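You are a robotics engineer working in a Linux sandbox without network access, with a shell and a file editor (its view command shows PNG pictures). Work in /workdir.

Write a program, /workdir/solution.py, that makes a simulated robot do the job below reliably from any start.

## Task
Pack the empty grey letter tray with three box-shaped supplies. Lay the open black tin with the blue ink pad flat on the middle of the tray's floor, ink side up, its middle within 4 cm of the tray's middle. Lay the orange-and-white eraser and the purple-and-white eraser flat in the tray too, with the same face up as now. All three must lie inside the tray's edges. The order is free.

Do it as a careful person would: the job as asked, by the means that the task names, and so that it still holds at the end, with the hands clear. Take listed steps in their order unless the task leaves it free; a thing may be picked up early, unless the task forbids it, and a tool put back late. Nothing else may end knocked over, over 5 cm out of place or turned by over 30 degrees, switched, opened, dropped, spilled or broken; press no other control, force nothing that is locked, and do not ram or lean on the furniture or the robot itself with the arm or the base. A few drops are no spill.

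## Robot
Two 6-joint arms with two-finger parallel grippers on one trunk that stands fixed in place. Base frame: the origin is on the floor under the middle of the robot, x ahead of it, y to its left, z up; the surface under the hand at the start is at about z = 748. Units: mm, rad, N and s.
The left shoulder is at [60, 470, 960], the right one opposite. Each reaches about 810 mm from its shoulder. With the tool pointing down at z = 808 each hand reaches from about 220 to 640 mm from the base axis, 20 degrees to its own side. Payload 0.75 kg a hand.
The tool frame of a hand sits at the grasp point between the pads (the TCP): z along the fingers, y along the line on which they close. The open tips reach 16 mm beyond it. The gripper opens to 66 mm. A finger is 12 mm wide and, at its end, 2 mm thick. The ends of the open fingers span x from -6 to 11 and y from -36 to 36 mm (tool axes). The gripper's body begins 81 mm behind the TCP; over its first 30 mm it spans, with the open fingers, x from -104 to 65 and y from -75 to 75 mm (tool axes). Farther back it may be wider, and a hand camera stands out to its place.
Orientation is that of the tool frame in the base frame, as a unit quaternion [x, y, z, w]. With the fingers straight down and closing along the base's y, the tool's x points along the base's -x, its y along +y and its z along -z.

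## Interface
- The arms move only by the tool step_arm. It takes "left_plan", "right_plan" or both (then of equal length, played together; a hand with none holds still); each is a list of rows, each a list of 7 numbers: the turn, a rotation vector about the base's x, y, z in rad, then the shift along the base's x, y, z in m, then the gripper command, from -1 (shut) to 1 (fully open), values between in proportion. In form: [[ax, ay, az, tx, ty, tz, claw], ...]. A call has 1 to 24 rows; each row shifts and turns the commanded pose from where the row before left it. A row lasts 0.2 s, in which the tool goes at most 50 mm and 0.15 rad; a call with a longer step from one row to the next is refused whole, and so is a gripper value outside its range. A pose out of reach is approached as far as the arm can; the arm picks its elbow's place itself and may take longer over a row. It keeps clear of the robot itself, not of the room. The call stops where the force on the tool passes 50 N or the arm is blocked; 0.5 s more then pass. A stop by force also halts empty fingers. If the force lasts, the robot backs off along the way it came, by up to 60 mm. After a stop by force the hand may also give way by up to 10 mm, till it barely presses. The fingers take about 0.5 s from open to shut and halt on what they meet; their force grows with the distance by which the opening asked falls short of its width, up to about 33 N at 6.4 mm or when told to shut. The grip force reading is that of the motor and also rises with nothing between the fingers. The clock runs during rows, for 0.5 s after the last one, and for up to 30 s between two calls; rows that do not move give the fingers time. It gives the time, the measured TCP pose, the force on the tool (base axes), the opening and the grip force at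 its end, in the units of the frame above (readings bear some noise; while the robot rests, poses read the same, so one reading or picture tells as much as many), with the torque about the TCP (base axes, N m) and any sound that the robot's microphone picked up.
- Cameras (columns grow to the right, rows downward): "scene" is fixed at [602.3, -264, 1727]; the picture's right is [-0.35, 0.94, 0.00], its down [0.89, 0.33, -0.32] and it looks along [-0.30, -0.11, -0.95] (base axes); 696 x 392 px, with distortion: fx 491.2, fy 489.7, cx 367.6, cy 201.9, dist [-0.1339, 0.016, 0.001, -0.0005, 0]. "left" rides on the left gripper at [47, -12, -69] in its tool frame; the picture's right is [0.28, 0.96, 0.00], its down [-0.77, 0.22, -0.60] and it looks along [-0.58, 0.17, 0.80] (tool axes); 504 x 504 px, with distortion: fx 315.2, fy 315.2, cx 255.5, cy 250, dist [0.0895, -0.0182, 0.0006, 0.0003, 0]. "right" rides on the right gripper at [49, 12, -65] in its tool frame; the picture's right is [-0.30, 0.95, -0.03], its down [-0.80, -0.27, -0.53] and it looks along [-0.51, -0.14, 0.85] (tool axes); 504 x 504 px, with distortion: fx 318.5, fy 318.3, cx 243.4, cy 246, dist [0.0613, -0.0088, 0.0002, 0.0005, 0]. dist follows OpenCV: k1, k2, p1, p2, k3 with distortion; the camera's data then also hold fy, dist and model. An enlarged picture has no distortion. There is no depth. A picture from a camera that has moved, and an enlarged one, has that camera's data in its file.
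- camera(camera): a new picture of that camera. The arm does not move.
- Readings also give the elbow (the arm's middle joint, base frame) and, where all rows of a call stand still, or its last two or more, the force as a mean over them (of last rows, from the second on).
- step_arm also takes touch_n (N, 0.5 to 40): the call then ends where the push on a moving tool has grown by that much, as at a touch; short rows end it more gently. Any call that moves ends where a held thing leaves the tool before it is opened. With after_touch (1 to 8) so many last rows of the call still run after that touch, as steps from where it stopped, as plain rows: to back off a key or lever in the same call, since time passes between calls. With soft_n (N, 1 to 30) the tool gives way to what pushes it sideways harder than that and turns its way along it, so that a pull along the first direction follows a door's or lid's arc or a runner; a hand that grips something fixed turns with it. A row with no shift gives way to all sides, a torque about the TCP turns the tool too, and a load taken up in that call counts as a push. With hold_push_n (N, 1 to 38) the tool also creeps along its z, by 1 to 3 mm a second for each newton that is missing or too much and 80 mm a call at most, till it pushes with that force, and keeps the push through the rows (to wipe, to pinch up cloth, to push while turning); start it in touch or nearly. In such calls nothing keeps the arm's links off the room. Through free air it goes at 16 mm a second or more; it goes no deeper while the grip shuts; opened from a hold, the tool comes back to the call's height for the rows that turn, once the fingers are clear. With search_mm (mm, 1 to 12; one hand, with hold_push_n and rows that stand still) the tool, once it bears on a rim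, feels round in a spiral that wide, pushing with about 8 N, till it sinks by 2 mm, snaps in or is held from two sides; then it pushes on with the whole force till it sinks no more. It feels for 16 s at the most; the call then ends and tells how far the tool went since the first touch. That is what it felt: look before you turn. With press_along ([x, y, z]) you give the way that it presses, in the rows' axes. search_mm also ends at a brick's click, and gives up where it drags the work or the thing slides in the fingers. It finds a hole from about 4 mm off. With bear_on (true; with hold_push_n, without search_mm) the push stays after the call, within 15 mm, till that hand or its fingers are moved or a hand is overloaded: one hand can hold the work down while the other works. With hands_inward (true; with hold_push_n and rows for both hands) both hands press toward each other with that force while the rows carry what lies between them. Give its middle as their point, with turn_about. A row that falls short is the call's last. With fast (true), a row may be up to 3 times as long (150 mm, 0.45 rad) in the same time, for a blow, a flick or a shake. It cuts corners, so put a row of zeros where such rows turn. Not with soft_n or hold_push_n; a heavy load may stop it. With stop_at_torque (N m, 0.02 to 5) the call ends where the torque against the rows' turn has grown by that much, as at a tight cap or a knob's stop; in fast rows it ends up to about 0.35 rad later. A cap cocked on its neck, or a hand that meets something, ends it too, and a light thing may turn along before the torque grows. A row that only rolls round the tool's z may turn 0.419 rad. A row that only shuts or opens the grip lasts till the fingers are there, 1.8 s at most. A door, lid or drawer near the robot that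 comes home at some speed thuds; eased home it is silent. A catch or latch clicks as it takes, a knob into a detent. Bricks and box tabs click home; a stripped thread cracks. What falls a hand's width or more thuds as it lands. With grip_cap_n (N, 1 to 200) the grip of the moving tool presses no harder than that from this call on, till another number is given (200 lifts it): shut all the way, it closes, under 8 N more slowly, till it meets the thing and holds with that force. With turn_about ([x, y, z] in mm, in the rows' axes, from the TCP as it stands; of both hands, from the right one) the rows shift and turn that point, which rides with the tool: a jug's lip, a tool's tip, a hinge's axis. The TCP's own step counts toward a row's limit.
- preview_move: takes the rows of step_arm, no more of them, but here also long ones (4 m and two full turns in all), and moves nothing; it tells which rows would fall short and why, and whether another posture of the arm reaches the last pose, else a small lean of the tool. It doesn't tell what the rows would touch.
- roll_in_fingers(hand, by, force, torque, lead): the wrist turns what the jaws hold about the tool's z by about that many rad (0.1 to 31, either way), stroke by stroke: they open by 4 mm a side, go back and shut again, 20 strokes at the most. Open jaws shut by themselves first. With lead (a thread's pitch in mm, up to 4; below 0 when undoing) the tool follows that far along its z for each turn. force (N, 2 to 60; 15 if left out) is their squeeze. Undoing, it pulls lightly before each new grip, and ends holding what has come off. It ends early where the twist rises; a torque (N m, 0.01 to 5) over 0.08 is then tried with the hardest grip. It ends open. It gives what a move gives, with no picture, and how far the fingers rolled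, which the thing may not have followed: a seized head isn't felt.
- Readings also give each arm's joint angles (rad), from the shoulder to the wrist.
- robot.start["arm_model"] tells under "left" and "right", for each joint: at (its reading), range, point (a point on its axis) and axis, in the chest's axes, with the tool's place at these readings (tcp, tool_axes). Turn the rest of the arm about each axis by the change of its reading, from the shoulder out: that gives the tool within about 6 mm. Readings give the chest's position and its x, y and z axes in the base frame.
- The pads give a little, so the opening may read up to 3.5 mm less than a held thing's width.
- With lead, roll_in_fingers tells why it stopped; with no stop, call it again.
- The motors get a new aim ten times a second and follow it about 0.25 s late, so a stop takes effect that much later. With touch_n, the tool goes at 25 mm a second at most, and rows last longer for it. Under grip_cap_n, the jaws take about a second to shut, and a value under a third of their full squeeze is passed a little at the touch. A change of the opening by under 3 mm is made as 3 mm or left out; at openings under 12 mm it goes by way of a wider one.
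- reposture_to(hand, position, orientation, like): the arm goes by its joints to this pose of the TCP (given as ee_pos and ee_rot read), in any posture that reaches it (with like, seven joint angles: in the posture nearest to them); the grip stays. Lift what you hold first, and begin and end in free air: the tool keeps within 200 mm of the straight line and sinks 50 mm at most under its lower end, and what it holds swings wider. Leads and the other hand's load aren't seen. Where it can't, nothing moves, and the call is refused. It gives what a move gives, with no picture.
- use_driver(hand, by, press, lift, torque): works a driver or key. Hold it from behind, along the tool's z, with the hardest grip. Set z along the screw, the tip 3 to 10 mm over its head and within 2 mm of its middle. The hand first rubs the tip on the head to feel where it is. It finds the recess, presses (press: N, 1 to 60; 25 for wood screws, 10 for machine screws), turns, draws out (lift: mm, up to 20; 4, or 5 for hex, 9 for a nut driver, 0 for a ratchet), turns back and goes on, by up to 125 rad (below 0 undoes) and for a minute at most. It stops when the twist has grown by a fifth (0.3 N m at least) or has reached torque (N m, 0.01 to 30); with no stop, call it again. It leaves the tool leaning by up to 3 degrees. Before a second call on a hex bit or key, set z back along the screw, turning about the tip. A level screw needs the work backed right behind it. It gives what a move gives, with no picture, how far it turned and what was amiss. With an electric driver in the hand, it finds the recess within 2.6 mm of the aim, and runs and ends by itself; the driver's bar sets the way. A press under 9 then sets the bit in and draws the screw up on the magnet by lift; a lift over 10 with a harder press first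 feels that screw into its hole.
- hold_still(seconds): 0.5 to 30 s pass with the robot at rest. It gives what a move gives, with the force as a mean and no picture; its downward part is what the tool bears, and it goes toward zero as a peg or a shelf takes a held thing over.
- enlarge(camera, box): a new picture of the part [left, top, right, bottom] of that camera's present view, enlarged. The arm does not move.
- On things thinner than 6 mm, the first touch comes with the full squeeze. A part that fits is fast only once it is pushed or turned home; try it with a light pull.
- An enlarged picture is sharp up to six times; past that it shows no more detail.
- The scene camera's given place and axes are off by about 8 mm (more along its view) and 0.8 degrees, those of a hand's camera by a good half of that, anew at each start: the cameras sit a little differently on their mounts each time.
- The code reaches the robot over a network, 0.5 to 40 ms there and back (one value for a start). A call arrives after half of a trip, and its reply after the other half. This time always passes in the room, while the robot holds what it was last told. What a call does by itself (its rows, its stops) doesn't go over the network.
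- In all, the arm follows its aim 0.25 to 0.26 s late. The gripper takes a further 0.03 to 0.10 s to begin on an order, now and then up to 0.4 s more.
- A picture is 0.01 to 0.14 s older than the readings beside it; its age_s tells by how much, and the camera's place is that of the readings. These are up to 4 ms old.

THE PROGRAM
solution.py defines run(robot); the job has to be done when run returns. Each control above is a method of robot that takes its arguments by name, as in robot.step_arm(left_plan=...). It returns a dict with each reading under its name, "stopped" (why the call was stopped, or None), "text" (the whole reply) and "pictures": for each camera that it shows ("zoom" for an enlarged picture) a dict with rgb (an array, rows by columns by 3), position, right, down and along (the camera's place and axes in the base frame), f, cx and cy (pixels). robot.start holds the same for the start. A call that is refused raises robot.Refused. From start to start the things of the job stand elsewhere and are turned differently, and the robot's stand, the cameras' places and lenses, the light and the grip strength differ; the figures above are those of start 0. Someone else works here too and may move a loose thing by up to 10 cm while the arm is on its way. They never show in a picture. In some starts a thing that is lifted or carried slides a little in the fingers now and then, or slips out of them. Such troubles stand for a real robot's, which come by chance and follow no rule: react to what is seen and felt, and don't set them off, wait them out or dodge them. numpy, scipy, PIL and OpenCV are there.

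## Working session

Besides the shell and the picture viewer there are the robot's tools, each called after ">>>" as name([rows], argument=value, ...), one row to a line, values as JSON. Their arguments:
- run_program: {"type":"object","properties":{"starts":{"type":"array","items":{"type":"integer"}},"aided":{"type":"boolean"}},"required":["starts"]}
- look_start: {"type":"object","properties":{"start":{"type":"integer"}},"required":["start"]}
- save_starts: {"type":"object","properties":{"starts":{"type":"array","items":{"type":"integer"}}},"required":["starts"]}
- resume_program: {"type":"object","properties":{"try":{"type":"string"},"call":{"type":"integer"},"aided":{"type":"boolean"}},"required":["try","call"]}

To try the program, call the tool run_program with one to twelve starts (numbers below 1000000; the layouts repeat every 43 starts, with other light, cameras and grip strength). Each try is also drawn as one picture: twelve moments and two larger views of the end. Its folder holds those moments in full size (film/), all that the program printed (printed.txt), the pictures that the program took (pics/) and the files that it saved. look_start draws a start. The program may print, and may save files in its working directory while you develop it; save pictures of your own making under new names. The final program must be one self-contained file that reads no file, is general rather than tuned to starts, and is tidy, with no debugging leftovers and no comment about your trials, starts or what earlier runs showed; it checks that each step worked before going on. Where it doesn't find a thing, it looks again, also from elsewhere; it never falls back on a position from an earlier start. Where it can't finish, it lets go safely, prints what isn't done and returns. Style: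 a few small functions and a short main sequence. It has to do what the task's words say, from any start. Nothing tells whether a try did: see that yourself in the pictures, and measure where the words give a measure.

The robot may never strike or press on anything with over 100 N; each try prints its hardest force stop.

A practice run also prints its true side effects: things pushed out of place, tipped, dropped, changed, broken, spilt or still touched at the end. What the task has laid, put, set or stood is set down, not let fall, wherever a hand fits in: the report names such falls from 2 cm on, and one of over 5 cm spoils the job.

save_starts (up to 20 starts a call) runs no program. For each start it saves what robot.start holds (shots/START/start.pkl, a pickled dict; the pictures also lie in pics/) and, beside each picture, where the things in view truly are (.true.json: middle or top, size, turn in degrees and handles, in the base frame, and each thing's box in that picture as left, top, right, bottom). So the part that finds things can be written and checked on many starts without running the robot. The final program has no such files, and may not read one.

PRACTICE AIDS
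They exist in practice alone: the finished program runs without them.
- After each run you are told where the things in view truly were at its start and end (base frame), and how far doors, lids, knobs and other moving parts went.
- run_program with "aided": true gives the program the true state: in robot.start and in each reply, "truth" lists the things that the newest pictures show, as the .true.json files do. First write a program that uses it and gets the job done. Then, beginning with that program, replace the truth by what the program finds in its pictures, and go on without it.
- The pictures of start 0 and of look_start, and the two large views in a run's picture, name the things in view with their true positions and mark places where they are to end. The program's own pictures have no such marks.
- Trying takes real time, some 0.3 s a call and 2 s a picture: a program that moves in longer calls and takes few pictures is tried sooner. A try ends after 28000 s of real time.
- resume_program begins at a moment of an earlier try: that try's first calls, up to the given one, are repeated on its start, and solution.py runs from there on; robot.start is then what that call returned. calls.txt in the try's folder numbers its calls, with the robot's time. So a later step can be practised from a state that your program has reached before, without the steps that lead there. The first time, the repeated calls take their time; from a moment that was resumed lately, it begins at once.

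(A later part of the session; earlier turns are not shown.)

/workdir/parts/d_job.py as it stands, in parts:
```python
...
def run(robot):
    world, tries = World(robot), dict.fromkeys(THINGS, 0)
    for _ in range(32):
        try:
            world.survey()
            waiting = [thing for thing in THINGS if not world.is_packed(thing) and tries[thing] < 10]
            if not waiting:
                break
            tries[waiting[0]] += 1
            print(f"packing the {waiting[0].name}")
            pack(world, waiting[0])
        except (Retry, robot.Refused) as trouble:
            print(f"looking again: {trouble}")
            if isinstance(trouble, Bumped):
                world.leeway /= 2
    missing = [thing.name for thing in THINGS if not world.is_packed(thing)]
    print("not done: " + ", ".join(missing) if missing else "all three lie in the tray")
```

View /tmp/a.png

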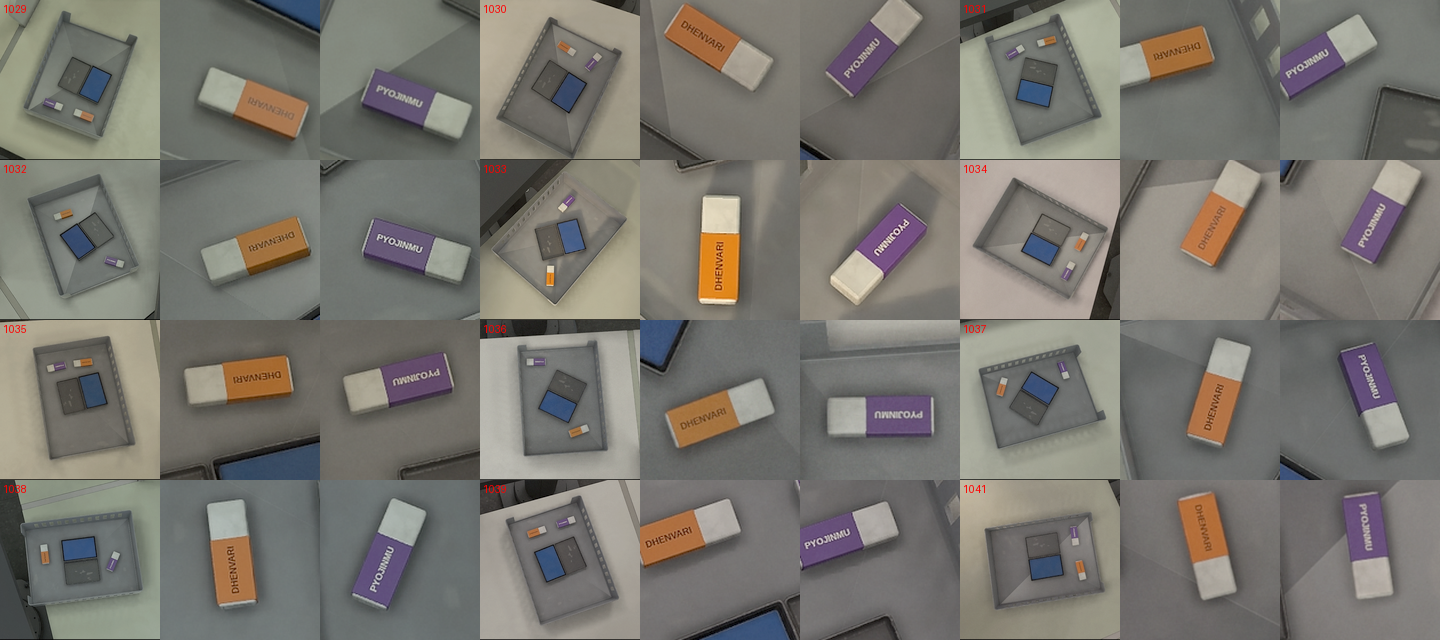

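```bash
cd /workdir && grep -H "left the tool" runs/*/printed.txt | sed 's/runs.//; s/.printed.txt:/ /; s/looking again: //; s/: the held.*//' | awk '{printf "%s; ", $0}'; echo; awk '{printf "%s:%s:%s ", $1,$2,substr($4,1,1)}' runs/040_start1030/calls.txt | cut -c1-1300
```

```text
010_start9 stopped in row 5 (right hand); 010_start9 stopped in row 13 (right hand); 011_start44     FAIL stopped in row 3 (right hand); 011_start44     FAIL stopped in row 19 (right hand); 011_start44     FAIL stopped in row 22 (right hand); 011_start44     FAIL stopped in row 24 (right hand); 011_start44     FAIL stopped in row 2 (right hand); 011_start9     FAIL stopped in row 12 (right hand); 011_start9     FAIL stopped in row 16 (right hand); 011_start9     FAIL stopped in row 17 (right hand); 011_start9     FAIL stopped in row 4 (right hand); 011_start9     FAIL stopped in row 2 (right hand); 011_start9     FAIL stopped in row 14 (right hand); 012_start130 ink pad 18 grip 33.3 FAIL ); 012_start130 ink pad 32 grip 32.5 FAIL ); 012_start16 ink pad 0 grip 24.0 FAIL ); 012_start16 ink pad 32 grip 23.9 FAIL ); 012_start44 ink pad 0 grip 22.0 FAIL ); 012_start44 ink pad 32 grip 21.6 FAIL ); 012_start9 ink pad 18 grip 33.3 FAIL ); 013_start130 ink pad 0 grip 5.3 FAIL ); 013_start16 ink pad 0 grip 23.5 FAIL ); 013_start44 eraser 12 grip 21.9 FAIL ); 014_start13 stopped in row 6 (left hand); 015_start4 [28] stopped in row 6 (left hand); 015_start8 [120] stopped in row 11 (right hand); 016_start17 [33] stopped in row 6 (right hand); 018_start50 [30] stopped in row 6 (right hand); 019_start53 [97] stopped in row 6 (right hand); 020_start45 [152] stopped in row 6 (right hand); 020_start50 [155] stopped in row 1 (right hand); 020_start50 [460] stopped in row 6 (right hand); 020_start52 [34] stopped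 in row 6 (right hand); 020_start52 [665] stopped in row 6 (left hand); 023_start45 [258] stopped in row 6 (right hand); 023_start51 [40] stopped in row 4 (right hand); 023_start51 [76] stopped in row 5 (right hand); 024_start90 [48] stopped in row 11 (right hand); 024_start90 [74] stopped in row 2 (left hand); 024_start96 [507] stopped in row 6 (left hand); 024_start98 [30] stopped in row 6 (right hand); 025_start103 [33] stopped in row 6 (right hand); 025_start96 [163] stopped in row 1 (left hand); 025_start99 [82] stopped in row 6 (right hand); 026_start22 stopped in row 5 (right hand); 026_start22 stopped in row 6 (right hand); 026_start22 stopped in row 5 (right hand); 026_start24 stopped in row 6 (right hand); 026_start24 stopped in row 6 (right hand); 026_start25 stopped in row 6 (right hand); 026_start27 stopped in row 6 (right hand); 028_start137 [54] stopped in row 4 (right hand); 028_start137 [638] stopped in row 5 (left hand); 028_start139 [50] stopped in row 5 (right hand); 031_start137 [204] stopped in row 5 (left hand); 032_start175 [153] stopped in row 6 (right hand); 032_start175 [183] stopped in row 6 (right hand); 032_start175 [212] stopped in row 5 (right hand); 033_start35 stopped in row 6 (right hand); 033_start39 stopped in row 6 (right hand); 033_start39 stopped in row 6 (right hand); 035_start39 [38] stopped in row 6 (right hand); 035_start39 [252] stopped in row 2 (right hand); 037_start852 stopped in row 14 (left hand); 040_start1030 stopped in row 6 (right hand); 040_start1030 stopped in row 6 (right hand); 040_start1030 stopped in row 6 (left hand); 040_start1031 stopped in row 6 (left hand); 
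1:2.2:s 2:5.5:s 3:6.9:s 4:9.0:s 5:9.0:c 6:9.9:e 7:12.0:e 8:12.2:e 9:12.4:e 10:14.8:s 11:16.6:s 12:16.6:c 13:17.8:s 14:19.1:s 15:19.2:c 16:20.2:s 17:21.0:s 18:21.7:s 19:22.4:s 20:23.2:s 21:23.9:s 22:24.7:s 23:25.4:s 24:26.1:s 25:26.9:s 26:27.6:s 27:28.4:s 28:28.4:c 29:29.4:s 30:30.2:s 31:31.1:s 32:32.1:s 33:34.4:s 34:35.3:s 35:36.0:s 36:36.8:s 37:38.1:s 38:40.5:s 39:40.5:c 40:41.5:e 41:43.6:e 42:43.8:e 43:44.0:e 44:46.8:s 45:48.1:s 46:48.1:c 47:49.3:s 48:50.6:s 49:50.6:c 50:51.7:s 51:52.6:s 52:53.4:s 53:54.1:s 54:54.9:s 55:55.6:s 56:56.3:s 57:57.1:s 58:57.8:s 59:58.6:s 60:59.3:s 61:60.0:s 62:60.1:c 63:61.1:s 64:62.0:s 65:63.0:s 66:65.2:s 67:66.1:s 68:66.9:s 69:67.6:s 70:69.0:s 71:71.5:s 72:71.5:c 73:72.5:e 74:74.8:e 75:74.9:e 76:75.1:e 77:77.9:s 78:79.2:s 79:79.3:c 80:80.5:s 81:81.8:s 82:81.9:c 83:82.9:s 84:83.9:s 85:84.6:s 86:85.3:s 87:86.1:s 88:86.8:s 89:87.6:s 90:88.3:s 91:89.0:s 92:89.8:s 93:90.5:s 94:91.3:s 95:91.3:c 96:92.3:s 97:93.1:s 98:93.8:s 99:94.7:s 100:96.5:s 101:97.2:s 102:100.8:s 103:100.9:c 104:101.9:e 105:105.5:s 106:106.2:s 107:107.2:s 108:107.9:s 109:108.6:s 110:109.4:s 111:110.1:s 112:110.9:s 113:111.6:s 114:112.3:s 115:113.1:s 116:113.8:s 117:114.6:s 118:115.3:s 119:116.0:s 120:116.8:s 121:117.5:s 122:118.3:s 123:119.0:s 124:119.8:s 125:120.7:s 126:122.4:s 127
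```

>>> run_program(starts=[1042,1043,1044,1045,1046,1047,1048,1049,1050,1051,1052,1053])

```text
start 1042: the program ran to its end; ended at 256 s after 226 calls; force stops 0; side effects: none; picture: runs/041_start1042/film.png
truly, at the start (base frame, mm): ink pad middle [302.0, -330.0, 765.0], turned 24.0 degrees; out tray top [425.0, 54.0, 761.0], turned -88.0 degrees; eraser middle [395.0, -222.0, 763.0], turned -95.0 degrees; eraser middle [233.0, 311.0, 763.0], turned -111.0 degrees; out tray middle [425.0, 54.0, 789.0], turned -88.0 degrees
truly, at the end (base frame, mm): ink pad middle [424.0, 49.0, 769.0], turned 168.0 degrees; out tray top [425.0, 54.0, 761.0], turned -88.0 degrees; eraser middle [314.0, 31.0, 767.0], turned -86.0 degrees; eraser middle [331.0, 105.0, 767.0], turned 164.0 degrees; computer mouse middle [475.0, -912.0, 776.0], turned -94.0 degrees; report page middle [637.0, 774.0, 758.0], its own corners [[489.0, 880.0, 758.0], [488.0, 670.0, 759.0], [785.0, 668.0, 758.0], [786.0, 878.0, 759.0]], 100% lying open
packing the ink pad
packing the orange eraser
looking again: it is not under the hand
packing the orange eraser
packing the purple eraser
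all three lie in the tray

start 1043: the program ran to its end; ended at 198 s after 185 calls; force stops 0; side effects: none; picture: runs/041_start1043/film.png
truly, at the start (base frame, mm): ink pad middle [485.0, -451.0, 757.0], turned 99.0 degrees; out tray top [429.0, -70.0, 753.0], turned -77.0 degrees; eraser middle [698.0, -229.0, 755.0], turned 41.0 degrees; eraser middle [225.0, 164.0, 755.0], turned -122.0 degrees; out tray middle [429.0, -70.0, 781.0], turned -77.0 degrees
truly, at the end (base frame, mm): ink pad middle [424.0, -74.0, 761.0], turned 129.0 degrees; out tray top [429.0, -70.0, 753.0], turned -77.0 degrees; eraser middle [516.0, 5.0, 759.0], turned 39.0 degrees; eraser middle [298.0, -49.0, 759.0], turned -92.0 degrees; report page middle [653.0, 654.0, 749.0], its own corners [[505.0, 760.0, 750.0], [504.0, 550.0, 750.0], [801.0, 548.0, 749.0], [802.0, 758.0, 750.0]], 100% lying open; report page middle [654.0, 657.0, 749.0], its own corners [[506.0, 763.0, 749.0], [506.0, 553.0, 750.0], [803.0, 552.0, 749.0], [803.0, 762.0, 750.0]], 100% lying open; report page middle [657.0, 655.0, 750.0], its own corners [[511.0, 764.0, 750.0], [505.0, 555.0, 750.0], [802.0, 546.0, 750.0], [808.0, 756.0, 750.0]], 100% lying open; report page middle [660.0, 652.0, 750.0], its own corners [[514.0, 761.0, 750.0], [509.0, 551.0, 751.0], [806.0, 544.0, 750.0], [811.0, 754.0, 751.0]], 100% lying open
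truly, parts that move: window monitor power button slides from 0 (shut) to 2 (open) mm: -0 at the start, -0 to -0 on the way, -0 at the end; window monitor screen turns from 0 (shut) to 15 (open) degrees: 9 at the start, 9 to 9 on the way, 9 at the end; window monitor minus button slides from 0 (shut) to 2 (open) mm: -0 at the start, -0 to -0 on the way, -0 at the end
packing the ink pad
packing the orange eraser
packing the purple eraser
all three lie in the tray

start 1044: the program ran to its end; ended at 213 s after 199 calls; force stops 0; side effects: none; picture: runs/041_start1044/film.png
truly, at the start (base frame, mm): ink pad middle [602.0, -191.0, 757.0], turned -88.0 degrees; out tray top [424.0, 92.0, 753.0], turned -99.0 degrees; eraser middle [550.0, -88.0, 755.0], turned 180.0 degrees; eraser middle [420.0, 258.0, 755.0], turned 172.0 degrees; out tray middle [424.0, 92.0, 782.0], turned -99.0 degrees
truly, at the end (base frame, mm): ink pad middle [432.0, 83.0, 761.0], turned -11.0 degrees; out tray top [424.0, 92.0, 753.0], turned -99.0 degrees; eraser middle [313.0, 80.0, 759.0], turned -104.0 degrees; eraser middle [322.0, 165.0, 759.0], turned 169.0 degrees
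packing the ink pad
packing the orange eraser
looking again: it is not under the hand
packing the orange eraser
packing the purple eraser
all three lie in the tray

start 1045: the program ran to its end; ended at 180 s after 165 calls; force stops 0; side effects: none; picture: runs/041_start1045/film.png
truly, at the start (base frame, mm): ink pad middle [581.0, -469.0, 768.0], turned 61.0 degrees; out tray top [435.0, -81.0, 764.0], turned 94.0 degrees; eraser middle [548.0, -284.0, 765.0], turned -165.0 degrees; eraser middle [531.0, 128.0, 765.0], turned 126.0 degrees; out tray middle [435.0, -81.0, 792.0], turned 94.0 degrees
truly, at the end (base frame, mm): ink pad middle [430.0, -92.0, 772.0], turned 123.0 degrees; out tray top [435.0, -81.0, 764.0], turned 94.0 degrees; eraser middle [528.0, -20.0, 769.0], turned -147.0 degrees; eraser middle [326.0, -23.0, 769.0], turned -176.0 degrees
packing the ink pad
packing the orange eraser
packing the purple eraser
all three lie in the tray

start 1046: the program ran to its end; ended at 209 s after 187 calls; force stops 0; side effects: none; picture: runs/041_start1046/film.png
truly, at the start (base frame, mm): ink pad middle [572.0, -324.0, 760.0], turned -60.0 degrees; out tray top [385.0, -20.0, 756.0], turned -2.0 degrees; eraser middle [482.0, 252.0, 758.0], turned -25.0 degrees; eraser middle [643.0, -89.0, 758.0], turned -30.0 degrees; out tray middle [385.0, -20.0, 784.0], turned -2.0 degrees
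truly, at the end (base frame, mm): ink pad middle [381.0, -27.0, 764.0], turned -30.0 degrees; out tray top [385.0, -20.0, 756.0], turned -2.0 degrees; eraser middle [448.0, 85.0, 762.0], turned -5.0 degrees; eraser middle [459.0, -150.0, 762.0], turned -53.0 degrees; computer mouse middle [542.0, -899.0, 771.0], turned -85.0 degrees
truly, parts that move: window monitor plus button slides from 0 (shut) to 2 (open) mm: -0 at the start, -0 to -0 on the way, -0 at the end; window monitor minus button slides from 0 (shut) to 2 (open) mm: -0 at the start, -0 to -0 on the way, -0 at the end; window monitor input button slides from 0 (shut) to 2 (open) mm: -0 at the start, -0 to -0 on the way, -0 at the end; window monitor power button slides from 0 (shut) to 2 (open) mm: -0 at the start, -0 to -0 on the way, -0 at the end; window monitor screen turns from 0 (shut) to 15 (open) degrees: 9 at the start, 9 to 9 on the way, 9 at the end
packing the ink pad
looking again: it is not where it was expected
packing the ink pad
packing the orange eraser
packing the purple eraser
all three lie in the tray

start 1047: the program ran to its end; ended at 196 s after 169 calls; force stops 0; side effects: none; picture: runs/041_start1047/film.png
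truly, at the start (base frame, mm): ink pad middle [487.0, -245.0, 762.0], turned -114.0 degrees; out tray top [382.0, -27.0, 758.0], turned -79.0 degrees; eraser middle [495.0, 241.0, 760.0], turned -88.0 degrees; eraser middle [646.0, -231.0, 760.0], turned -62.0 degrees; out tray middle [382.0, -27.0, 786.0], turned -79.0 degrees
truly, at the end (base frame, mm): ink pad middle [387.0, -39.0, 766.0], turned 7.0 degrees; out tray top [382.0, -27.0, 758.0], turned -79.0 degrees; eraser middle [266.0, -15.0, 764.0], turned -80.0 degrees; eraser middle [288.0, -109.0, 764.0], turned -83.0 degrees; computer mouse middle [602.0, -848.0, 773.0], turned -77.0 degrees
packing the ink pad
packing the orange eraser
packing the purple eraser
all three lie in the tray

start 1048: the program ran to its end; ended at 202 s after 182 calls; force stops 0; side effects: none; picture: runs/041_start1048/film.png
truly, at the start (base frame, mm): ink pad middle [317.0, -318.0, 757.0], turned 66.0 degrees; out tray top [384.0, 33.0, 753.0], turned -175.0 degrees; eraser middle [303.0, 269.0, 755.0], turned -113.0 degrees; eraser middle [487.0, -304.0, 755.0], turned 68.0 degrees; out tray middle [384.0, 33.0, 781.0], turned -175.0 degrees
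truly, at the end (base frame, mm): ink pad middle [384.0, 30.0, 761.0], turned -147.0 degrees; out tray top [383.0, 34.0, 753.0], turned -175.0 degrees; eraser middle [311.0, 139.0, 759.0], turned 2.0 degrees; eraser middle [331.0, -85.0, 759.0], turned 94.0 degrees; computer mouse middle [501.0, -900.0, 768.0], turned -113.0 degrees; report page middle [589.0, 791.0, 749.0], its own corners [[439.0, 894.0, 750.0], [442.0, 684.0, 750.0], [738.0, 688.0, 749.0], [736.0, 898.0, 750.0]], 100% lying open; report page middle [590.0, 794.0, 749.0], its own corners [[439.0, 897.0, 749.0], [443.0, 687.0, 750.0], [740.0, 692.0, 749.0], [736.0, 902.0, 750.0]], 100% lying open; report page middle [592.0, 793.0, 750.0], its own corners [[444.0, 899.0, 750.0], [443.0, 689.0, 750.0], [740.0, 686.0, 750.0], [741.0, 896.0, 750.0]], 100% lying open; report page middle [595.0, 790.0, 750.0], its own corners [[447.0, 895.0, 750.0], [446.0, 685.0, 751.0], [743.0, 684.0, 750.0], [744.0, 894.0, 751.0]], 100% lying open; keyboard middle [656.0, -615.0, 762.0], turned -128.0 degrees
packing the ink pad
packing the orange eraser
packing the purple eraser
all three lie in the tray

start 1049: the program ran to its end; ended at 197 s after 182 calls; force stops 0; side effects: none; picture: runs/041_start1049/film.png
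truly, at the start (base frame, mm): ink pad middle [399.0, -326.0, 757.0], turned 170.0 degrees; out tray top [469.0, -68.0, 753.0], turned -91.0 degrees; eraser middle [320.0, 213.0, 755.0], turned 145.0 degrees; eraser middle [557.0, -280.0, 755.0], turned -17.0 degrees; out tray middle [469.0, -68.0, 782.0], turned -91.0 degrees
truly, at the end (base frame, mm): ink pad middle [459.0, -75.0, 761.0], turned -179.0 degrees; out tray top [469.0, -68.0, 753.0], turned -91.0 degrees; eraser middle [360.0, -10.0, 759.0], turned -94.0 degrees; eraser middle [347.0, -124.0, 759.0], turned -87.0 degrees; computer mouse middle [378.0, -986.0, 768.0], turned -92.0 degrees
packing the ink pad
packing the orange eraser
packing the purple eraser
all three lie in the tray

start 1050: the program ran to its end; ended at 205 s after 180 calls; force stops 0; side effects: none; picture: runs/041_start1050/film.png
truly, at the start (base frame, mm): ink pad middle [286.0, -352.0, 761.0], turned 167.0 degrees; out tray top [535.0, -89.0, 757.0], turned 67.0 degrees; eraser middle [398.0, -376.0, 759.0], turned -45.0 degrees; eraser middle [360.0, 206.0, 759.0], turned -65.0 degrees; out tray middle [535.0, -89.0, 786.0], turned 67.0 degrees
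truly, at the end (base frame, mm): ink pad middle [533.0, -111.0, 765.0], turned 34.0 degrees; out tray top [534.0, -89.0, 757.0], turned 67.0 degrees; eraser middle [421.0, -101.0, 763.0], turned -116.0 degrees; eraser middle [453.0, 8.0, 763.0], turned 156.0 degrees; computer mouse middle [433.0, -982.0, 772.0], turned -99.0 degrees; keyboard middle [666.0, -720.0, 766.0], turned -105.0 degrees
packing the ink pad
packing the orange eraser
packing the purple eraser
all three lie in the tray

start 1051: the program ran to its end; ended at 220 s after 197 calls; force stops 0; side effects: none; picture: runs/041_start1051/film.png
truly, at the start (base frame, mm): ink pad middle [383.0, -285.0, 761.0], turned -18.0 degrees; out tray top [396.0, 97.0, 757.0], turned -92.0 degrees; eraser middle [519.0, -218.0, 759.0], turned -52.0 degrees; eraser middle [295.0, 274.0, 759.0], turned 168.0 degrees; out tray middle [396.0, 97.0, 785.0], turned -92.0 degrees
truly, at the end (base frame, mm): ink pad middle [415.0, 86.0, 765.0], turned -9.0 degrees; out tray top [396.0, 97.0, 757.0], turned -92.0 degrees; eraser middle [309.0, 76.0, 763.0], turned 69.0 degrees; eraser middle [285.0, 151.0, 763.0], turned 178.0 degrees; computer mouse middle [480.0, -870.0, 772.0], turned -68.0 degrees
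packing the ink pad
looking again: it is not where it was expected
packing the ink pad
looking again: it is not where it was expected
packing the ink pad
packing the orange eraser
packing the purple eraser
all three lie in the tray

start 1052: the program ran to its end; ended at 194 s after 174 calls; force stops 0; side effects: none; picture: runs/041_start1052/film.png
truly, at the start (base frame, mm): ink pad middle [400.0, -360.0, 766.0], turned -173.0 degrees; out tray top [573.0, -47.0, 762.0], turned -98.0 degrees; eraser middle [323.0, 97.0, 763.0], turned -93.0 degrees; eraser middle [605.0, -373.0, 763.0], turned -101.0 degrees; out tray middle [573.0, -47.0, 790.0], turned -98.0 degrees
truly, at the end (base frame, mm): ink pad middle [569.0, -54.0, 770.0], turned 161.0 degrees; out tray top [573.0, -47.0, 762.0], turned -98.0 degrees; eraser middle [466.0, -4.0, 767.0], turned -94.0 degrees; eraser middle [457.0, -103.0, 767.0], turned -95.0 degrees
packing the ink pad
packing the orange eraser
packing the purple eraser
all three lie in the tray

start 1053: the program ran to its end; ended at 214 s after 194 calls; force stops 0; side effects: none; picture: runs/041_start1053/film.png
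truly, at the start (base frame, mm): ink pad middle [443.0, -489.0, 752.0], turned 6.0 degrees; out tray top [391.0, -138.0, 748.0], turned -89.0 degrees; eraser middle [618.0, -369.0, 750.0], turned -25.0 degrees; eraser middle [295.0, 185.0, 750.0], turned 54.0 degrees; out tray middle [391.0, -138.0, 777.0], turned -89.0 degrees
truly, at the end (base frame, mm): ink pad middle [381.0, -140.0, 756.0], turned 2.0 degrees; out tray top [391.0, -138.0, 748.0], turned -89.0 degrees; eraser middle [488.0, -157.0, 754.0], turned 0.0 degrees; eraser middle [499.0, -83.0, 754.0], turned 61.0 degrees
truly, parts that move: window monitor minus button slides from 0 (shut) to 2 (open) mm: -0 at the start, -0 to -0 on the way, -0 at the end; window monitor plus button slides from 0 (shut) to 2 (open) mm: -0 at the start, -0 to -0 on the way, -0 at the end; window monitor input button slides from 0 (shut) to 2 (open) mm: -0 at the start, -0 to -0 on the way, -0 at the end; window monitor power button slides from 0 (shut) to 2 (open) mm: -0 at the start, -0 to -0 on the way, -0 at the end
packing the ink pad
packing the orange eraser
looking again: it is not where it was expected
packing the orange eraser
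packing the purple eraser
all three lie in the tray
```

```bash
cd /workdir && python3 chk.py 041 <<E
1042 424 49 769 168 425 54 761 -88 314 31 767 -86 331 105 767 164
1043 424 -74 761 129 429 -70 753 -77 516 5 759 39 298 -49 759 -92
1044 432 83 761 -11 424 92 753 -99 313 80 759 -104 322 165 759 169
1045 430 -92 772 123 435 -81 764 94 528 -20 769 -147 326 -23 769 -176
1046 381 -27 764 -30 385 -20 756 -2 448 85 762 -5 459 -150 762 -53
1047 387 -39 766 7 382 -27 758 -79 266 -15 764 -80 288 -109 764 -83
1048 384 30 761 -147 383 34 753 -175 311 139 759 2 331 -85 759 94
1049 459 -75 761 -179 469 -68 753 -91 360 -10 759 -94 347 -124 759 -87
1050 533 -111 765 34 534 -89 757 67 421 -101 763 -116 453 8 763 156
1051 415 86 765 -9 396 97 757 -92 309 76 763 69 285 151 763 178
1052 569 -54 770 161 573 -47 762 -98 466 -4 767 -94 457 -103 767 -95
1053 381 -140 756 2 391 -138 748 -89 488 -157 754 0 499 -83 754 61
E
```

```text
1042 tin off 5 wall gaps [32, 41, 40] between 16 mid heights [8, 6, 6]
1043 tin off 6 wall gaps [36, 31, 23] between 18 mid heights [8, 6, 6]
1044 tin off 12 wall gaps [38, 44, 21] between 38 mid heights [8, 6, 6]
1045 tin off 12 wall gaps [26, 36, 29] between 18 mid heights [8, 5, 5]
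1046 tin off 8 wall gaps [34, 29, 7] between 35 mid heights [8, 6, 6]
1047 tin off 13 wall gaps [32, 42, 26] between 34 mid heights [8, 6, 6]
1048 tin off 4 wall gaps [37, 26, 20] between 27 mid heights [8, 6, 6]
1049 tin off 12 wall gaps [39, 32, 30] between 31 mid heights [8, 6, 6]
1050 tin off 22 wall gaps [14, 33, 21] between 4 mid heights [8, 6, 6]
1051 tin off 22 wall gaps [32, 58, 21] between 30 mid heights [8, 6, 6]
1052 tin off 8 wall gaps [31, 40, 17] between 26 mid heights [8, 5, 5]
1053 tin off 10 wall gaps [45, 37, 31] between 20 mid heights [8, 6, 6]
```

View /tmp/a.png

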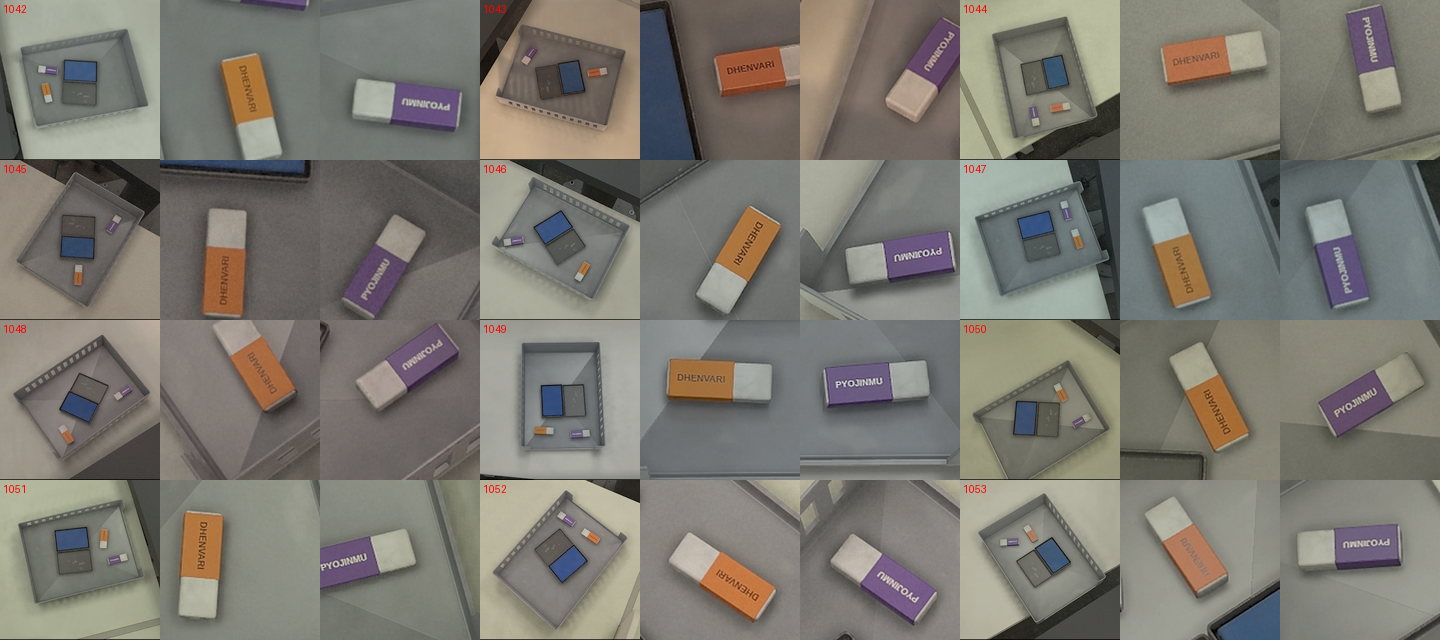

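>>> run_program(starts=[1054,1055,1056,1057,1058,1059,1060,1061,1062])

```text
start 1054: the program ran to its end; ended at 193 s after 175 calls; force stops 0; side effects: none; picture: runs/042_start1054/film.png
truly, at the start (base frame, mm): ink pad middle [251.0, -423.0, 749.0], turned 162.0 degrees; out tray top [403.0, -180.0, 745.0], turned -101.0 degrees; eraser middle [527.0, -461.0, 747.0], turned -6.0 degrees; eraser middle [252.0, 238.0, 747.0], turned -23.0 degrees; out tray middle [403.0, -180.0, 774.0], turned -101.0 degrees
truly, at the end (base frame, mm): ink pad middle [408.0, -189.0, 753.0], turned 168.0 degrees; out tray top [403.0, -179.0, 745.0], turned -101.0 degrees; eraser middle [306.0, -179.0, 751.0], turned 170.0 degrees; eraser middle [292.0, -82.0, 751.0], turned 79.0 degrees; keyboard middle [656.0, -731.0, 754.0], turned -84.0 degrees
truly, parts that move: window monitor power button slides from 0 (shut) to 2 (open) mm: -0 at the start, -0 to -0 on the way, -0 at the end; window monitor input button slides from 0 (shut) to 2 (open) mm: -0 at the start, -0 to -0 on the way, -0 at the end; window monitor plus button slides from 0 (shut) to 2 (open) mm: -0 at the start, -0 to -0 on the way, -0 at the end; window monitor minus button slides from 0 (shut) to 2 (open) mm: -0 at the start, -0 to -0 on the way, -0 at the end
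packing the ink pad
packing the orange eraser
packing the purple eraser
all three lie in the tray

start 1055: the program ran to its end; ended at 229 s after 206 calls; force stops 0; side effects: none; picture: runs/042_start1055/film.png
truly, at the start (base frame, mm): ink pad middle [385.0, -422.0, 759.0], turned 27.0 degrees; out tray top [409.0, -143.0, 755.0], turned 173.0 degrees; eraser middle [640.0, -219.0, 757.0], turned 71.0 degrees; eraser middle [546.0, 67.0, 757.0], turned -131.0 degrees; out tray middle [409.0, -143.0, 783.0], turned 173.0 degrees
truly, at the end (base frame, mm): ink pad middle [392.0, -144.0, 763.0], turned -39.0 degrees; out tray top [408.0, -142.0, 755.0], turned 173.0 degrees; eraser middle [475.0, -48.0, 761.0], turned 48.0 degrees; eraser middle [340.0, -32.0, 761.0], turned -96.0 degrees
truly, parts that move: window monitor screen turns from 0 (shut) to 15 (open) degrees: 9 at the start, 9 to 9 on the way, 9 at the end
packing the ink pad
packing the orange eraser
looking again: it is not where it was expected
packing the orange eraser
packing the purple eraser
all three lie in the tray

start 1056: the program ran to its end; ended at 193 s after 178 calls; force stops 0; side effects: none; picture: runs/042_start1056/film.png
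truly, at the start (base frame, mm): ink pad middle [449.0, -347.0, 751.0], turned -138.0 degrees; out tray top [416.0, -66.0, 747.0], turned 1.0 degrees; eraser middle [610.0, -264.0, 748.0], turned 106.0 degrees; eraser middle [439.0, 150.0, 748.0], turned -25.0 degrees; out tray middle [416.0, -66.0, 775.0], turned 1.0 degrees
truly, at the end (base frame, mm): ink pad middle [426.0, -68.0, 755.0], turned 151.0 degrees; out tray top [416.0, -66.0, 747.0], turned 1.0 degrees; eraser middle [360.0, -178.0, 752.0], turned 1.0 degrees; eraser middle [394.0, 53.0, 752.0], turned -4.0 degrees
packing the ink pad
packing the orange eraser
packing the purple eraser
all three lie in the tray

start 1057: the program ran to its end; ended at 199 s after 183 calls; force stops 0; side effects: none; picture: runs/042_start1057/film.png
truly, at the start (base frame, mm): ink pad middle [326.0, -410.0, 764.0], turned 0.0 degrees; out tray top [460.0, -12.0, 760.0], turned 180.0 degrees; eraser middle [525.0, -268.0, 761.0], turned -73.0 degrees; eraser middle [358.0, 271.0, 761.0], turned 159.0 degrees; out tray middle [460.0, -12.0, 788.0], turned 180.0 degrees
truly, at the end (base frame, mm): ink pad middle [454.0, -3.0, 768.0], turned -145.0 degrees; out tray top [460.0, -12.0, 760.0], turned 180.0 degrees; eraser middle [393.0, -121.0, 765.0], turned -86.0 degrees; eraser middle [516.0, 98.0, 765.0], turned -178.0 degrees; computer mouse middle [570.0, -892.0, 775.0], turned -65.0 degrees; report page middle [665.0, 700.0, 756.0], its own corners [[515.0, 802.0, 756.0], [519.0, 592.0, 757.0], [816.0, 598.0, 756.0], [812.0, 808.0, 757.0]], 100% lying open
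packing the ink pad
packing the orange eraser
packing the purple eraser
all three lie in the tray

start 1058: the program ran to its end; ended at 190 s after 178 calls; force stops 0; side effects: none; picture: runs/042_start1058/film.png
truly, at the start (base frame, mm): ink pad middle [363.0, -352.0, 764.0], turned 102.0 degrees; out tray top [401.0, -42.0, 760.0], turned 86.0 degrees; eraser middle [612.0, -282.0, 762.0], turned 1.0 degrees; eraser middle [298.0, 207.0, 762.0], turned -42.0 degrees; out tray middle [401.0, -42.0, 788.0], turned 86.0 degrees
truly, at the end (base frame, mm): ink pad middle [402.0, -39.0, 768.0], turned 177.0 degrees; out tray top [401.0, -42.0, 760.0], turned 86.0 degrees; eraser middle [295.0, -63.0, 766.0], turned 88.0 degrees; eraser middle [300.0, 25.0, 766.0], turned -90.0 degrees
truly, parts that move: window monitor minus button slides from 0 (shut) to 2 (open) mm: -0 at the start, -0 to -0 on the way, -0 at the end; window monitor plus button slides from 0 (shut) to 2 (open) mm: -0 at the start, -0 to -0 on the way, -0 at the end; window monitor input button slides from 0 (shut) to 2 (open) mm: -0 at the start, -0 to -0 on the way, -0 at the end; window monitor power button slides from 0 (shut) to 2 (open) mm: -0 at the start, -0 to -0 on the way, -0 at the end
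packing the ink pad
packing the orange eraser
packing the purple eraser
all three lie in the tray

start 1059: the program ran to its end; ended at 188 s after 171 calls; force stops 0; side effects: none; picture: runs/042_start1059/film.png
truly, at the start (base frame, mm): ink pad middle [508.0, -315.0, 751.0], turned -11.0 degrees; out tray top [535.0, -30.0, 747.0], turned 108.0 degrees; eraser middle [716.0, -250.0, 749.0], turned 2.0 degrees; eraser middle [328.0, 220.0, 749.0], turned 172.0 degrees; out tray middle [535.0, -30.0, 776.0], turned 108.0 degrees
truly, at the end (base frame, mm): ink pad middle [528.0, -26.0, 755.0], turned 75.0 degrees; out tray top [534.0, -31.0, 747.0], turned 108.0 degrees; eraser middle [495.0, -127.0, 753.0], turned 2.0 degrees; eraser middle [399.0, -28.0, 753.0], turned -88.0 degrees
truly, parts that move: window monitor power button slides from 0 (shut) to 2 (open) mm: -0 at the start, -0 to -0 on the way, -0 at the end; window monitor input button slides from 0 (shut) to 2 (open) mm: -0 at the start, -0 to -0 on the way, -0 at the end; window monitor plus button slides from 0 (shut) to 2 (open) mm: -0 at the start, -0 to -0 on the way, -0 at the end; window monitor minus button slides from 0 (shut) to 2 (open) mm: -0 at the start, -0 to -0 on the way, -0 at the end
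packing the ink pad
packing the orange eraser
packing the purple eraser
all three lie in the tray

start 1060: the program ran to its end; ended at 240 s after 222 calls; force stops 0; side effects: none; picture: runs/042_start1060/film.png
truly, at the start (base frame, mm): ink pad middle [414.0, -272.0, 767.0], turned 107.0 degrees; out tray top [445.0, -42.0, 763.0], turned -84.0 degrees; eraser middle [598.0, -207.0, 764.0], turned -87.0 degrees; eraser middle [371.0, 122.0, 764.0], turned -32.0 degrees; out tray middle [445.0, -42.0, 791.0], turned -84.0 degrees
truly, at the end (base frame, mm): ink pad middle [450.0, -41.0, 771.0], turned 61.0 degrees; out tray top [448.0, -40.0, 763.0], turned -84.0 degrees; eraser middle [346.0, -115.0, 768.0], turned 2.0 degrees; eraser middle [329.0, 21.0, 768.0], turned -75.0 degrees
packing the ink pad
looking again: it is not where it was expected
packing the ink pad
packing the orange eraser
packing the purple eraser
looking again: it is not in the fingers
packing the purple eraser
all three lie in the tray

start 1061: the program ran to its end; ended at 192 s after 177 calls; force stops 0; side effects: none; picture: runs/042_start1061/film.png
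truly, at the start (base frame, mm): ink pad middle [447.0, -362.0, 760.0], turned -52.0 degrees; out tray top [339.0, -65.0, 756.0], turned -176.0 degrees; eraser middle [549.0, -133.0, 757.0], turned 125.0 degrees; eraser middle [232.0, 226.0, 757.0], turned -154.0 degrees; out tray middle [339.0, -65.0, 784.0], turned -176.0 degrees
truly, at the end (base frame, mm): ink pad middle [340.0, -70.0, 764.0], turned -26.0 degrees; out tray top [339.0, -64.0, 756.0], turned -176.0 degrees; eraser middle [392.0, 42.0, 761.0], turned 63.0 degrees; eraser middle [266.0, 43.0, 761.0], turned -86.0 degrees; report page middle [625.0, 744.0, 752.0], its own corners [[474.0, 845.0, 752.0], [479.0, 635.0, 753.0], [776.0, 642.0, 752.0], [771.0, 852.0, 753.0]], 100% lying open; report page middle [629.0, 745.0, 752.0], its own corners [[480.0, 850.0, 753.0], [480.0, 640.0, 753.0], [777.0, 641.0, 752.0], [777.0, 851.0, 753.0]], 100% lying open; report page middle [632.0, 743.0, 753.0], its own corners [[483.0, 847.0, 753.0], [484.0, 637.0, 753.0], [781.0, 639.0, 753.0], [780.0, 849.0, 753.0]], 100% lying open
truly, parts that move: window monitor minus button slides from 0 (shut) to 2 (open) mm: -0 at the start, -0 to -0 on the way, -0 at the end
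packing the ink pad
packing the orange eraser
packing the purple eraser
all three lie in the tray

start 1062: the program ran to its end; ended at 199 s after 178 calls; force stops 0; side effects: none; picture: runs/042_start1062/film.png
truly, at the start (base frame, mm): ink pad middle [376.0, -304.0, 751.0], turned -148.0 degrees; out tray top [355.0, 92.0, 747.0], turned -87.0 degrees; eraser middle [556.0, -53.0, 749.0], turned 160.0 degrees; eraser middle [252.0, 266.0, 749.0], turned 121.0 degrees; out tray middle [355.0, 92.0, 776.0], turned -87.0 degrees
truly, at the end (base frame, mm): ink pad middle [350.0, 87.0, 755.0], turned -175.0 degrees; out tray top [355.0, 92.0, 747.0], turned -87.0 degrees; eraser middle [253.0, 48.0, 753.0], turned -74.0 degrees; eraser middle [454.0, 153.0, 753.0], turned -177.0 degrees; computer mouse middle [484.0, -838.0, 762.0], turned -81.0 degrees; report page middle [628.0, 789.0, 744.0], its own corners [[477.0, 890.0, 744.0], [483.0, 681.0, 745.0], [779.0, 688.0, 744.0], [774.0, 898.0, 745.0]], 100% lying open
packing the ink pad
packing the orange eraser
packing the purple eraser
all three lie in the tray
```

>>> run_program(starts=[1063,1064,1065,1066,1067,1068,1069,1070,1071,1040])

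```text
start 1063: the program ran to its end; ended at 204 s after 195 calls; force stops 0; side effects: none; picture: runs/043_start1063/film.png
truly, at the start (base frame, mm): ink pad middle [352.0, -340.0, 752.0], turned -87.0 degrees; out tray top [423.0, -38.0, 748.0], turned -81.0 degrees; eraser middle [295.0, 221.0, 750.0], turned 91.0 degrees; eraser middle [488.0, -245.0, 750.0], turned 144.0 degrees; out tray middle [423.0, -38.0, 777.0], turned -81.0 degrees
truly, at the end (base frame, mm): ink pad middle [427.0, -45.0, 756.0], turned 7.0 degrees; out tray top [423.0, -38.0, 748.0], turned -81.0 degrees; eraser middle [313.0, 13.0, 754.0], turned 95.0 degrees; eraser middle [317.0, -103.0, 754.0], turned 99.0 degrees
packing the ink pad
packing the orange eraser
packing the purple eraser
all three lie in the tray

start 1064: the program ran to its end; ended at 261 s after 241 calls; force stops 0; side effects: none; picture: runs/043_start1064/film.png
truly, at the start (base frame, mm): ink pad middle [380.0, -182.0, 761.0], turned 108.0 degrees; out tray top [447.0, 58.0, 757.0], turned 100.0 degrees; eraser middle [345.0, 271.0, 759.0], turned 161.0 degrees; eraser middle [551.0, -138.0, 759.0], turned -131.0 degrees; out tray middle [447.0, 58.0, 786.0], turned 100.0 degrees
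truly, at the end (base frame, mm): ink pad middle [448.0, 45.0, 765.0], turned 101.0 degrees; out tray top [447.0, 58.0, 757.0], turned 100.0 degrees; eraser middle [328.0, 97.0, 763.0], turned 97.0 degrees; eraser middle [338.0, -15.0, 763.0], turned -64.0 degrees; computer mouse middle [569.0, -857.0, 772.0], turned -79.0 degrees
truly, parts that move: window monitor minus button slides from 0 (shut) to 2 (open) mm: -0 at the start, -0 to -0 on the way, -0 at the end; window monitor plus button slides from 0 (shut) to 2 (open) mm: -0 at the start, -0 to -0 on the way, -0 at the end
packing the ink pad
looking again: it is not where it was expected
packing the ink pad
looking again: it is not under the hand
packing the ink pad
looking again: it is not where it was expected
packing the ink pad
packing the orange eraser
packing the purple eraser
all three lie in the tray

start 1065: the program ran to its end; ended at 241 s after 227 calls; force stops 0; side effects: none; picture: runs/043_start1065/film.png
truly, at the start (base frame, mm): ink pad middle [374.0, -393.0, 764.0], turned 165.0 degrees; out tray top [402.0, -44.0, 760.0], turned 179.0 degrees; eraser middle [592.0, -321.0, 762.0], turned -138.0 degrees; eraser middle [375.0, 253.0, 762.0], turned -21.0 degrees; out tray middle [402.0, -44.0, 789.0], turned 179.0 degrees
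truly, at the end (base frame, mm): ink pad middle [391.0, -51.0, 768.0], turned -144.0 degrees; out tray top [402.0, -43.0, 760.0], turned 179.0 degrees; eraser middle [457.0, 33.0, 766.0], turned -130.0 degrees; eraser middle [341.0, 77.0, 766.0], turned -4.0 degrees; computer mouse middle [468.0, -941.0, 775.0], turned -136.0 degrees
packing the ink pad
looking again: it is not where it was expected
packing the ink pad
packing the orange eraser
looking again: stopped in row 6 (right hand): the held thing left the tool; the commanded pose is now the measured one
packing the orange eraser
packing the purple eraser
all three lie in the tray

start 1066: the program ran to its end; ended at 236 s after 215 calls; force stops 0; side effects: none; picture: runs/043_start1066/film.png
truly, at the start (base frame, mm): ink pad middle [291.0, -184.0, 761.0], turned -159.0 degrees; out tray top [372.0, 112.0, 757.0], turned -94.0 degrees; eraser middle [242.0, 313.0, 759.0], turned 23.0 degrees; eraser middle [484.0, -291.0, 759.0], turned -49.0 degrees; out tray middle [372.0, 112.0, 785.0], turned -94.0 degrees
truly, at the end (base frame, mm): ink pad middle [384.0, 103.0, 765.0], turned -8.0 degrees; out tray top [372.0, 112.0, 757.0], turned -94.0 degrees; eraser middle [270.0, 164.0, 763.0], turned -10.0 degrees; eraser middle [263.0, 59.0, 763.0], turned -96.0 degrees; computer mouse middle [383.0, -874.0, 772.0], turned -85.0 degrees
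packing the ink pad
looking again: it is not in the fingers
packing the ink pad
packing the orange eraser
packing the purple eraser
all three lie in the tray

start 1067: the program ran to its end; ended at 220 s after 193 calls; force stops 0; side effects: none; picture: runs/043_start1067/film.png
truly, at the start (base frame, mm): ink pad middle [382.0, -543.0, 753.0], turned -139.0 degrees; out tray top [399.0, -150.0, 749.0], turned 101.0 degrees; eraser middle [608.0, -371.0, 750.0], turned 72.0 degrees; eraser middle [482.0, 49.0, 750.0], turned -170.0 degrees; out tray middle [399.0, -150.0, 777.0], turned 101.0 degrees
truly, at the end (base frame, mm): ink pad middle [398.0, -142.0, 757.0], turned -170.0 degrees; out tray top [399.0, -150.0, 749.0], turned 101.0 degrees; eraser middle [503.0, -160.0, 754.0], turned 100.0 degrees; eraser middle [290.0, -147.0, 754.0], turned 95.0 degrees
truly, parts that move: window monitor minus button slides from 0 (shut) to 2 (open) mm: -0 at the start, -0 to -0 on the way, -0 at the end; window monitor plus button slides from 0 (shut) to 2 (open) mm: -0 at the start, -0 to -0 on the way, -0 at the end; window monitor input button slides from 0 (shut) to 2 (open) mm: -0 at the start, -0 to -0 on the way, -0 at the end; window monitor power button slides from 0 (shut) to 2 (open) mm: -0 at the start, -0 to -0 on the way, -0 at the end
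packing the ink pad
looking again: it is not where it was expected
packing the ink pad
packing the orange eraser
packing the purple eraser
all three lie in the tray

start 1068: the program ran to its end; ended at 242 s after 208 calls; force stops 0; side effects: none; picture: runs/043_start1068/film.png
truly, at the start (base frame, mm): ink pad middle [334.0, -348.0, 762.0], turned 176.0 degrees; out tray top [526.0, -22.0, 758.0], turned -8.0 degrees; eraser middle [266.0, 187.0, 759.0], turned -115.0 degrees; eraser middle [580.0, -285.0, 759.0], turned -78.0 degrees; out tray middle [526.0, -22.0, 786.0], turned -8.0 degrees
truly, at the end (base frame, mm): ink pad middle [526.0, -24.0, 766.0], turned 80.0 degrees; out tray top [527.0, -20.0, 758.0], turned -8.0 degrees; eraser middle [470.0, 89.0, 763.0], turned -8.0 degrees; eraser middle [490.0, -143.0, 763.0], turned 170.0 degrees; computer mouse middle [468.0, -966.0, 773.0], turned -87.0 degrees
packing the ink pad
packing the orange eraser
packing the purple eraser
looking again: it is not where it was expected
packing the purple eraser
all three lie in the tray

start 1069: the program ran to its end; ended at 258 s after 218 calls; force stops 0; side effects: none; picture: runs/043_start1069/film.png
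truly, at the start (base frame, mm): ink pad middle [371.0, -229.0, 754.0], turned 7.0 degrees; out tray top [476.0, 39.0, 750.0], turned -96.0 degrees; eraser middle [595.0, -315.0, 751.0], turned 40.0 degrees; eraser middle [519.0, 219.0, 751.0], turned 122.0 degrees; out tray middle [476.0, 39.0, 778.0], turned -96.0 degrees
truly, at the end (base frame, mm): ink pad middle [489.0, 26.0, 758.0], turned -6.0 degrees; out tray top [478.0, 37.0, 750.0], turned -96.0 degrees; eraser middle [373.0, 14.0, 755.0], turned 83.0 degrees; eraser middle [375.0, 100.0, 755.0], turned -12.0 degrees; computer mouse middle [540.0, -908.0, 765.0], turned -86.0 degrees
packing the ink pad
looking again: it is not where it was expected
packing the ink pad
looking again: it is not in the fingers
packing the ink pad
packing the orange eraser
packing the purple eraser
all three lie in the tray

start 1070: the program ran to its end; ended at 235 s after 208 calls; force stops 0; side effects: none; picture: runs/043_start1070/film.png
truly, at the start (base frame, mm): ink pad middle [409.0, -320.0, 761.0], turned 168.0 degrees; out tray top [426.0, 67.0, 757.0], turned -9.0 degrees; eraser middle [649.0, -167.0, 759.0], turned -86.0 degrees; eraser middle [305.0, 305.0, 759.0], turned -176.0 degrees; out tray middle [426.0, 67.0, 785.0], turned -9.0 degrees
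truly, at the end (base frame, mm): ink pad middle [423.0, 65.0, 765.0], turned -158.0 degrees; out tray top [426.0, 67.0, 757.0], turned -9.0 degrees; eraser middle [462.0, -44.0, 763.0], turned 172.0 degrees; eraser middle [494.0, 170.0, 763.0], turned -157.0 degrees; computer mouse middle [471.0, -850.0, 772.0], turned -88.0 degrees
truly, parts that move: window monitor screen turns from 0 (shut) to 15 (open) degrees: 9 at the start, 9 to 9 on the way, 9 at the end
packing the ink pad
looking again: it is not where it was expected
packing the ink pad
looking again: it is not where it was expected
packing the ink pad
packing the orange eraser
packing the purple eraser
all three lie in the tray

start 1071: the program ran to its end; ended at 341 s after 290 calls; force stops 0; side effects: none; picture: runs/043_start1071/film.png
truly, at the start (base frame, mm): ink pad middle [442.0, -235.0, 749.0], turned 91.0 degrees; out tray top [570.0, 139.0, 745.0], turned 100.0 degrees; eraser middle [679.0, -194.0, 747.0], turned 115.0 degrees; eraser middle [411.0, 299.0, 747.0], turned 158.0 degrees; out tray middle [570.0, 139.0, 774.0], turned 100.0 degrees
truly, at the end (base frame, mm): ink pad middle [566.0, 152.0, 753.0], turned 132.0 degrees; out tray top [570.0, 139.0, 745.0], turned 100.0 degrees; eraser middle [472.0, 69.0, 751.0], turned -78.0 degrees; eraser middle [443.0, 164.0, 751.0], turned 87.0 degrees
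truly, parts that move: window monitor minus button slides from 0 (shut) to 2 (open) mm: -0 at the start, -0 to -0 on the way, -0 at the end; window monitor plus button slides from 0 (shut) to 2 (open) mm: -0 at the start, -0 to -0 on the way, -0 at the end; window monitor input button slides from 0 (shut) to 2 (open) mm: -0 at the start, -0 to -0 on the way, -0 at the end; window monitor power button slides from 0 (shut) to 2 (open) mm: -0 at the start, -0 to -0 on the way, -0 at the end
packing the ink pad
packing the ink pad
packing the orange eraser
packing the orange eraser
packing the purple eraser
all three lie in the tray

start 1040: the program ran to its end; ended at 247 s after 225 calls; force stops 0; side effects: none; picture: runs/043_start1040/film.png
truly, at the start (base frame, mm): ink pad middle [256.0, -263.0, 749.0], turned 105.0 degrees; out tray top [420.0, 65.0, 745.0], turned -94.0 degrees; eraser middle [523.0, -102.0, 747.0], turned -11.0 degrees; eraser middle [262.0, 320.0, 747.0], turned -123.0 degrees; out tray middle [420.0, 65.0, 774.0], turned -94.0 degrees
truly, at the end (base frame, mm): ink pad middle [411.0, 52.0, 753.0], turned -110.0 degrees; out tray top [420.0, 65.0, 745.0], turned -94.0 degrees; eraser middle [288.0, 18.0, 751.0], turned -91.0 degrees; eraser middle [308.0, 150.0, 751.0], turned -89.0 degrees; computer mouse middle [497.0, -874.0, 760.0], turned -85.0 degrees; report page middle [634.0, 738.0, 742.0], its own corners [[491.0, 850.0, 742.0], [481.0, 640.0, 742.0], [777.0, 626.0, 742.0], [788.0, 835.0, 743.0]], 100% lying open; report page middle [638.0, 739.0, 742.0], its own corners [[497.0, 855.0, 742.0], [482.0, 645.0, 743.0], [778.0, 624.0, 742.0], [793.0, 834.0, 743.0]], 100% lying open; report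 page middle [641.0, 736.0, 743.0], its own corners [[499.0, 851.0, 743.0], [486.0, 641.0, 743.0], [782.0, 622.0, 742.0], [796.0, 831.0, 743.0]], 100% lying open
packing the ink pad
looking again: it is not where it was expected
packing the ink pad
packing the orange eraser
packing the purple eraser
all three lie in the tray
```

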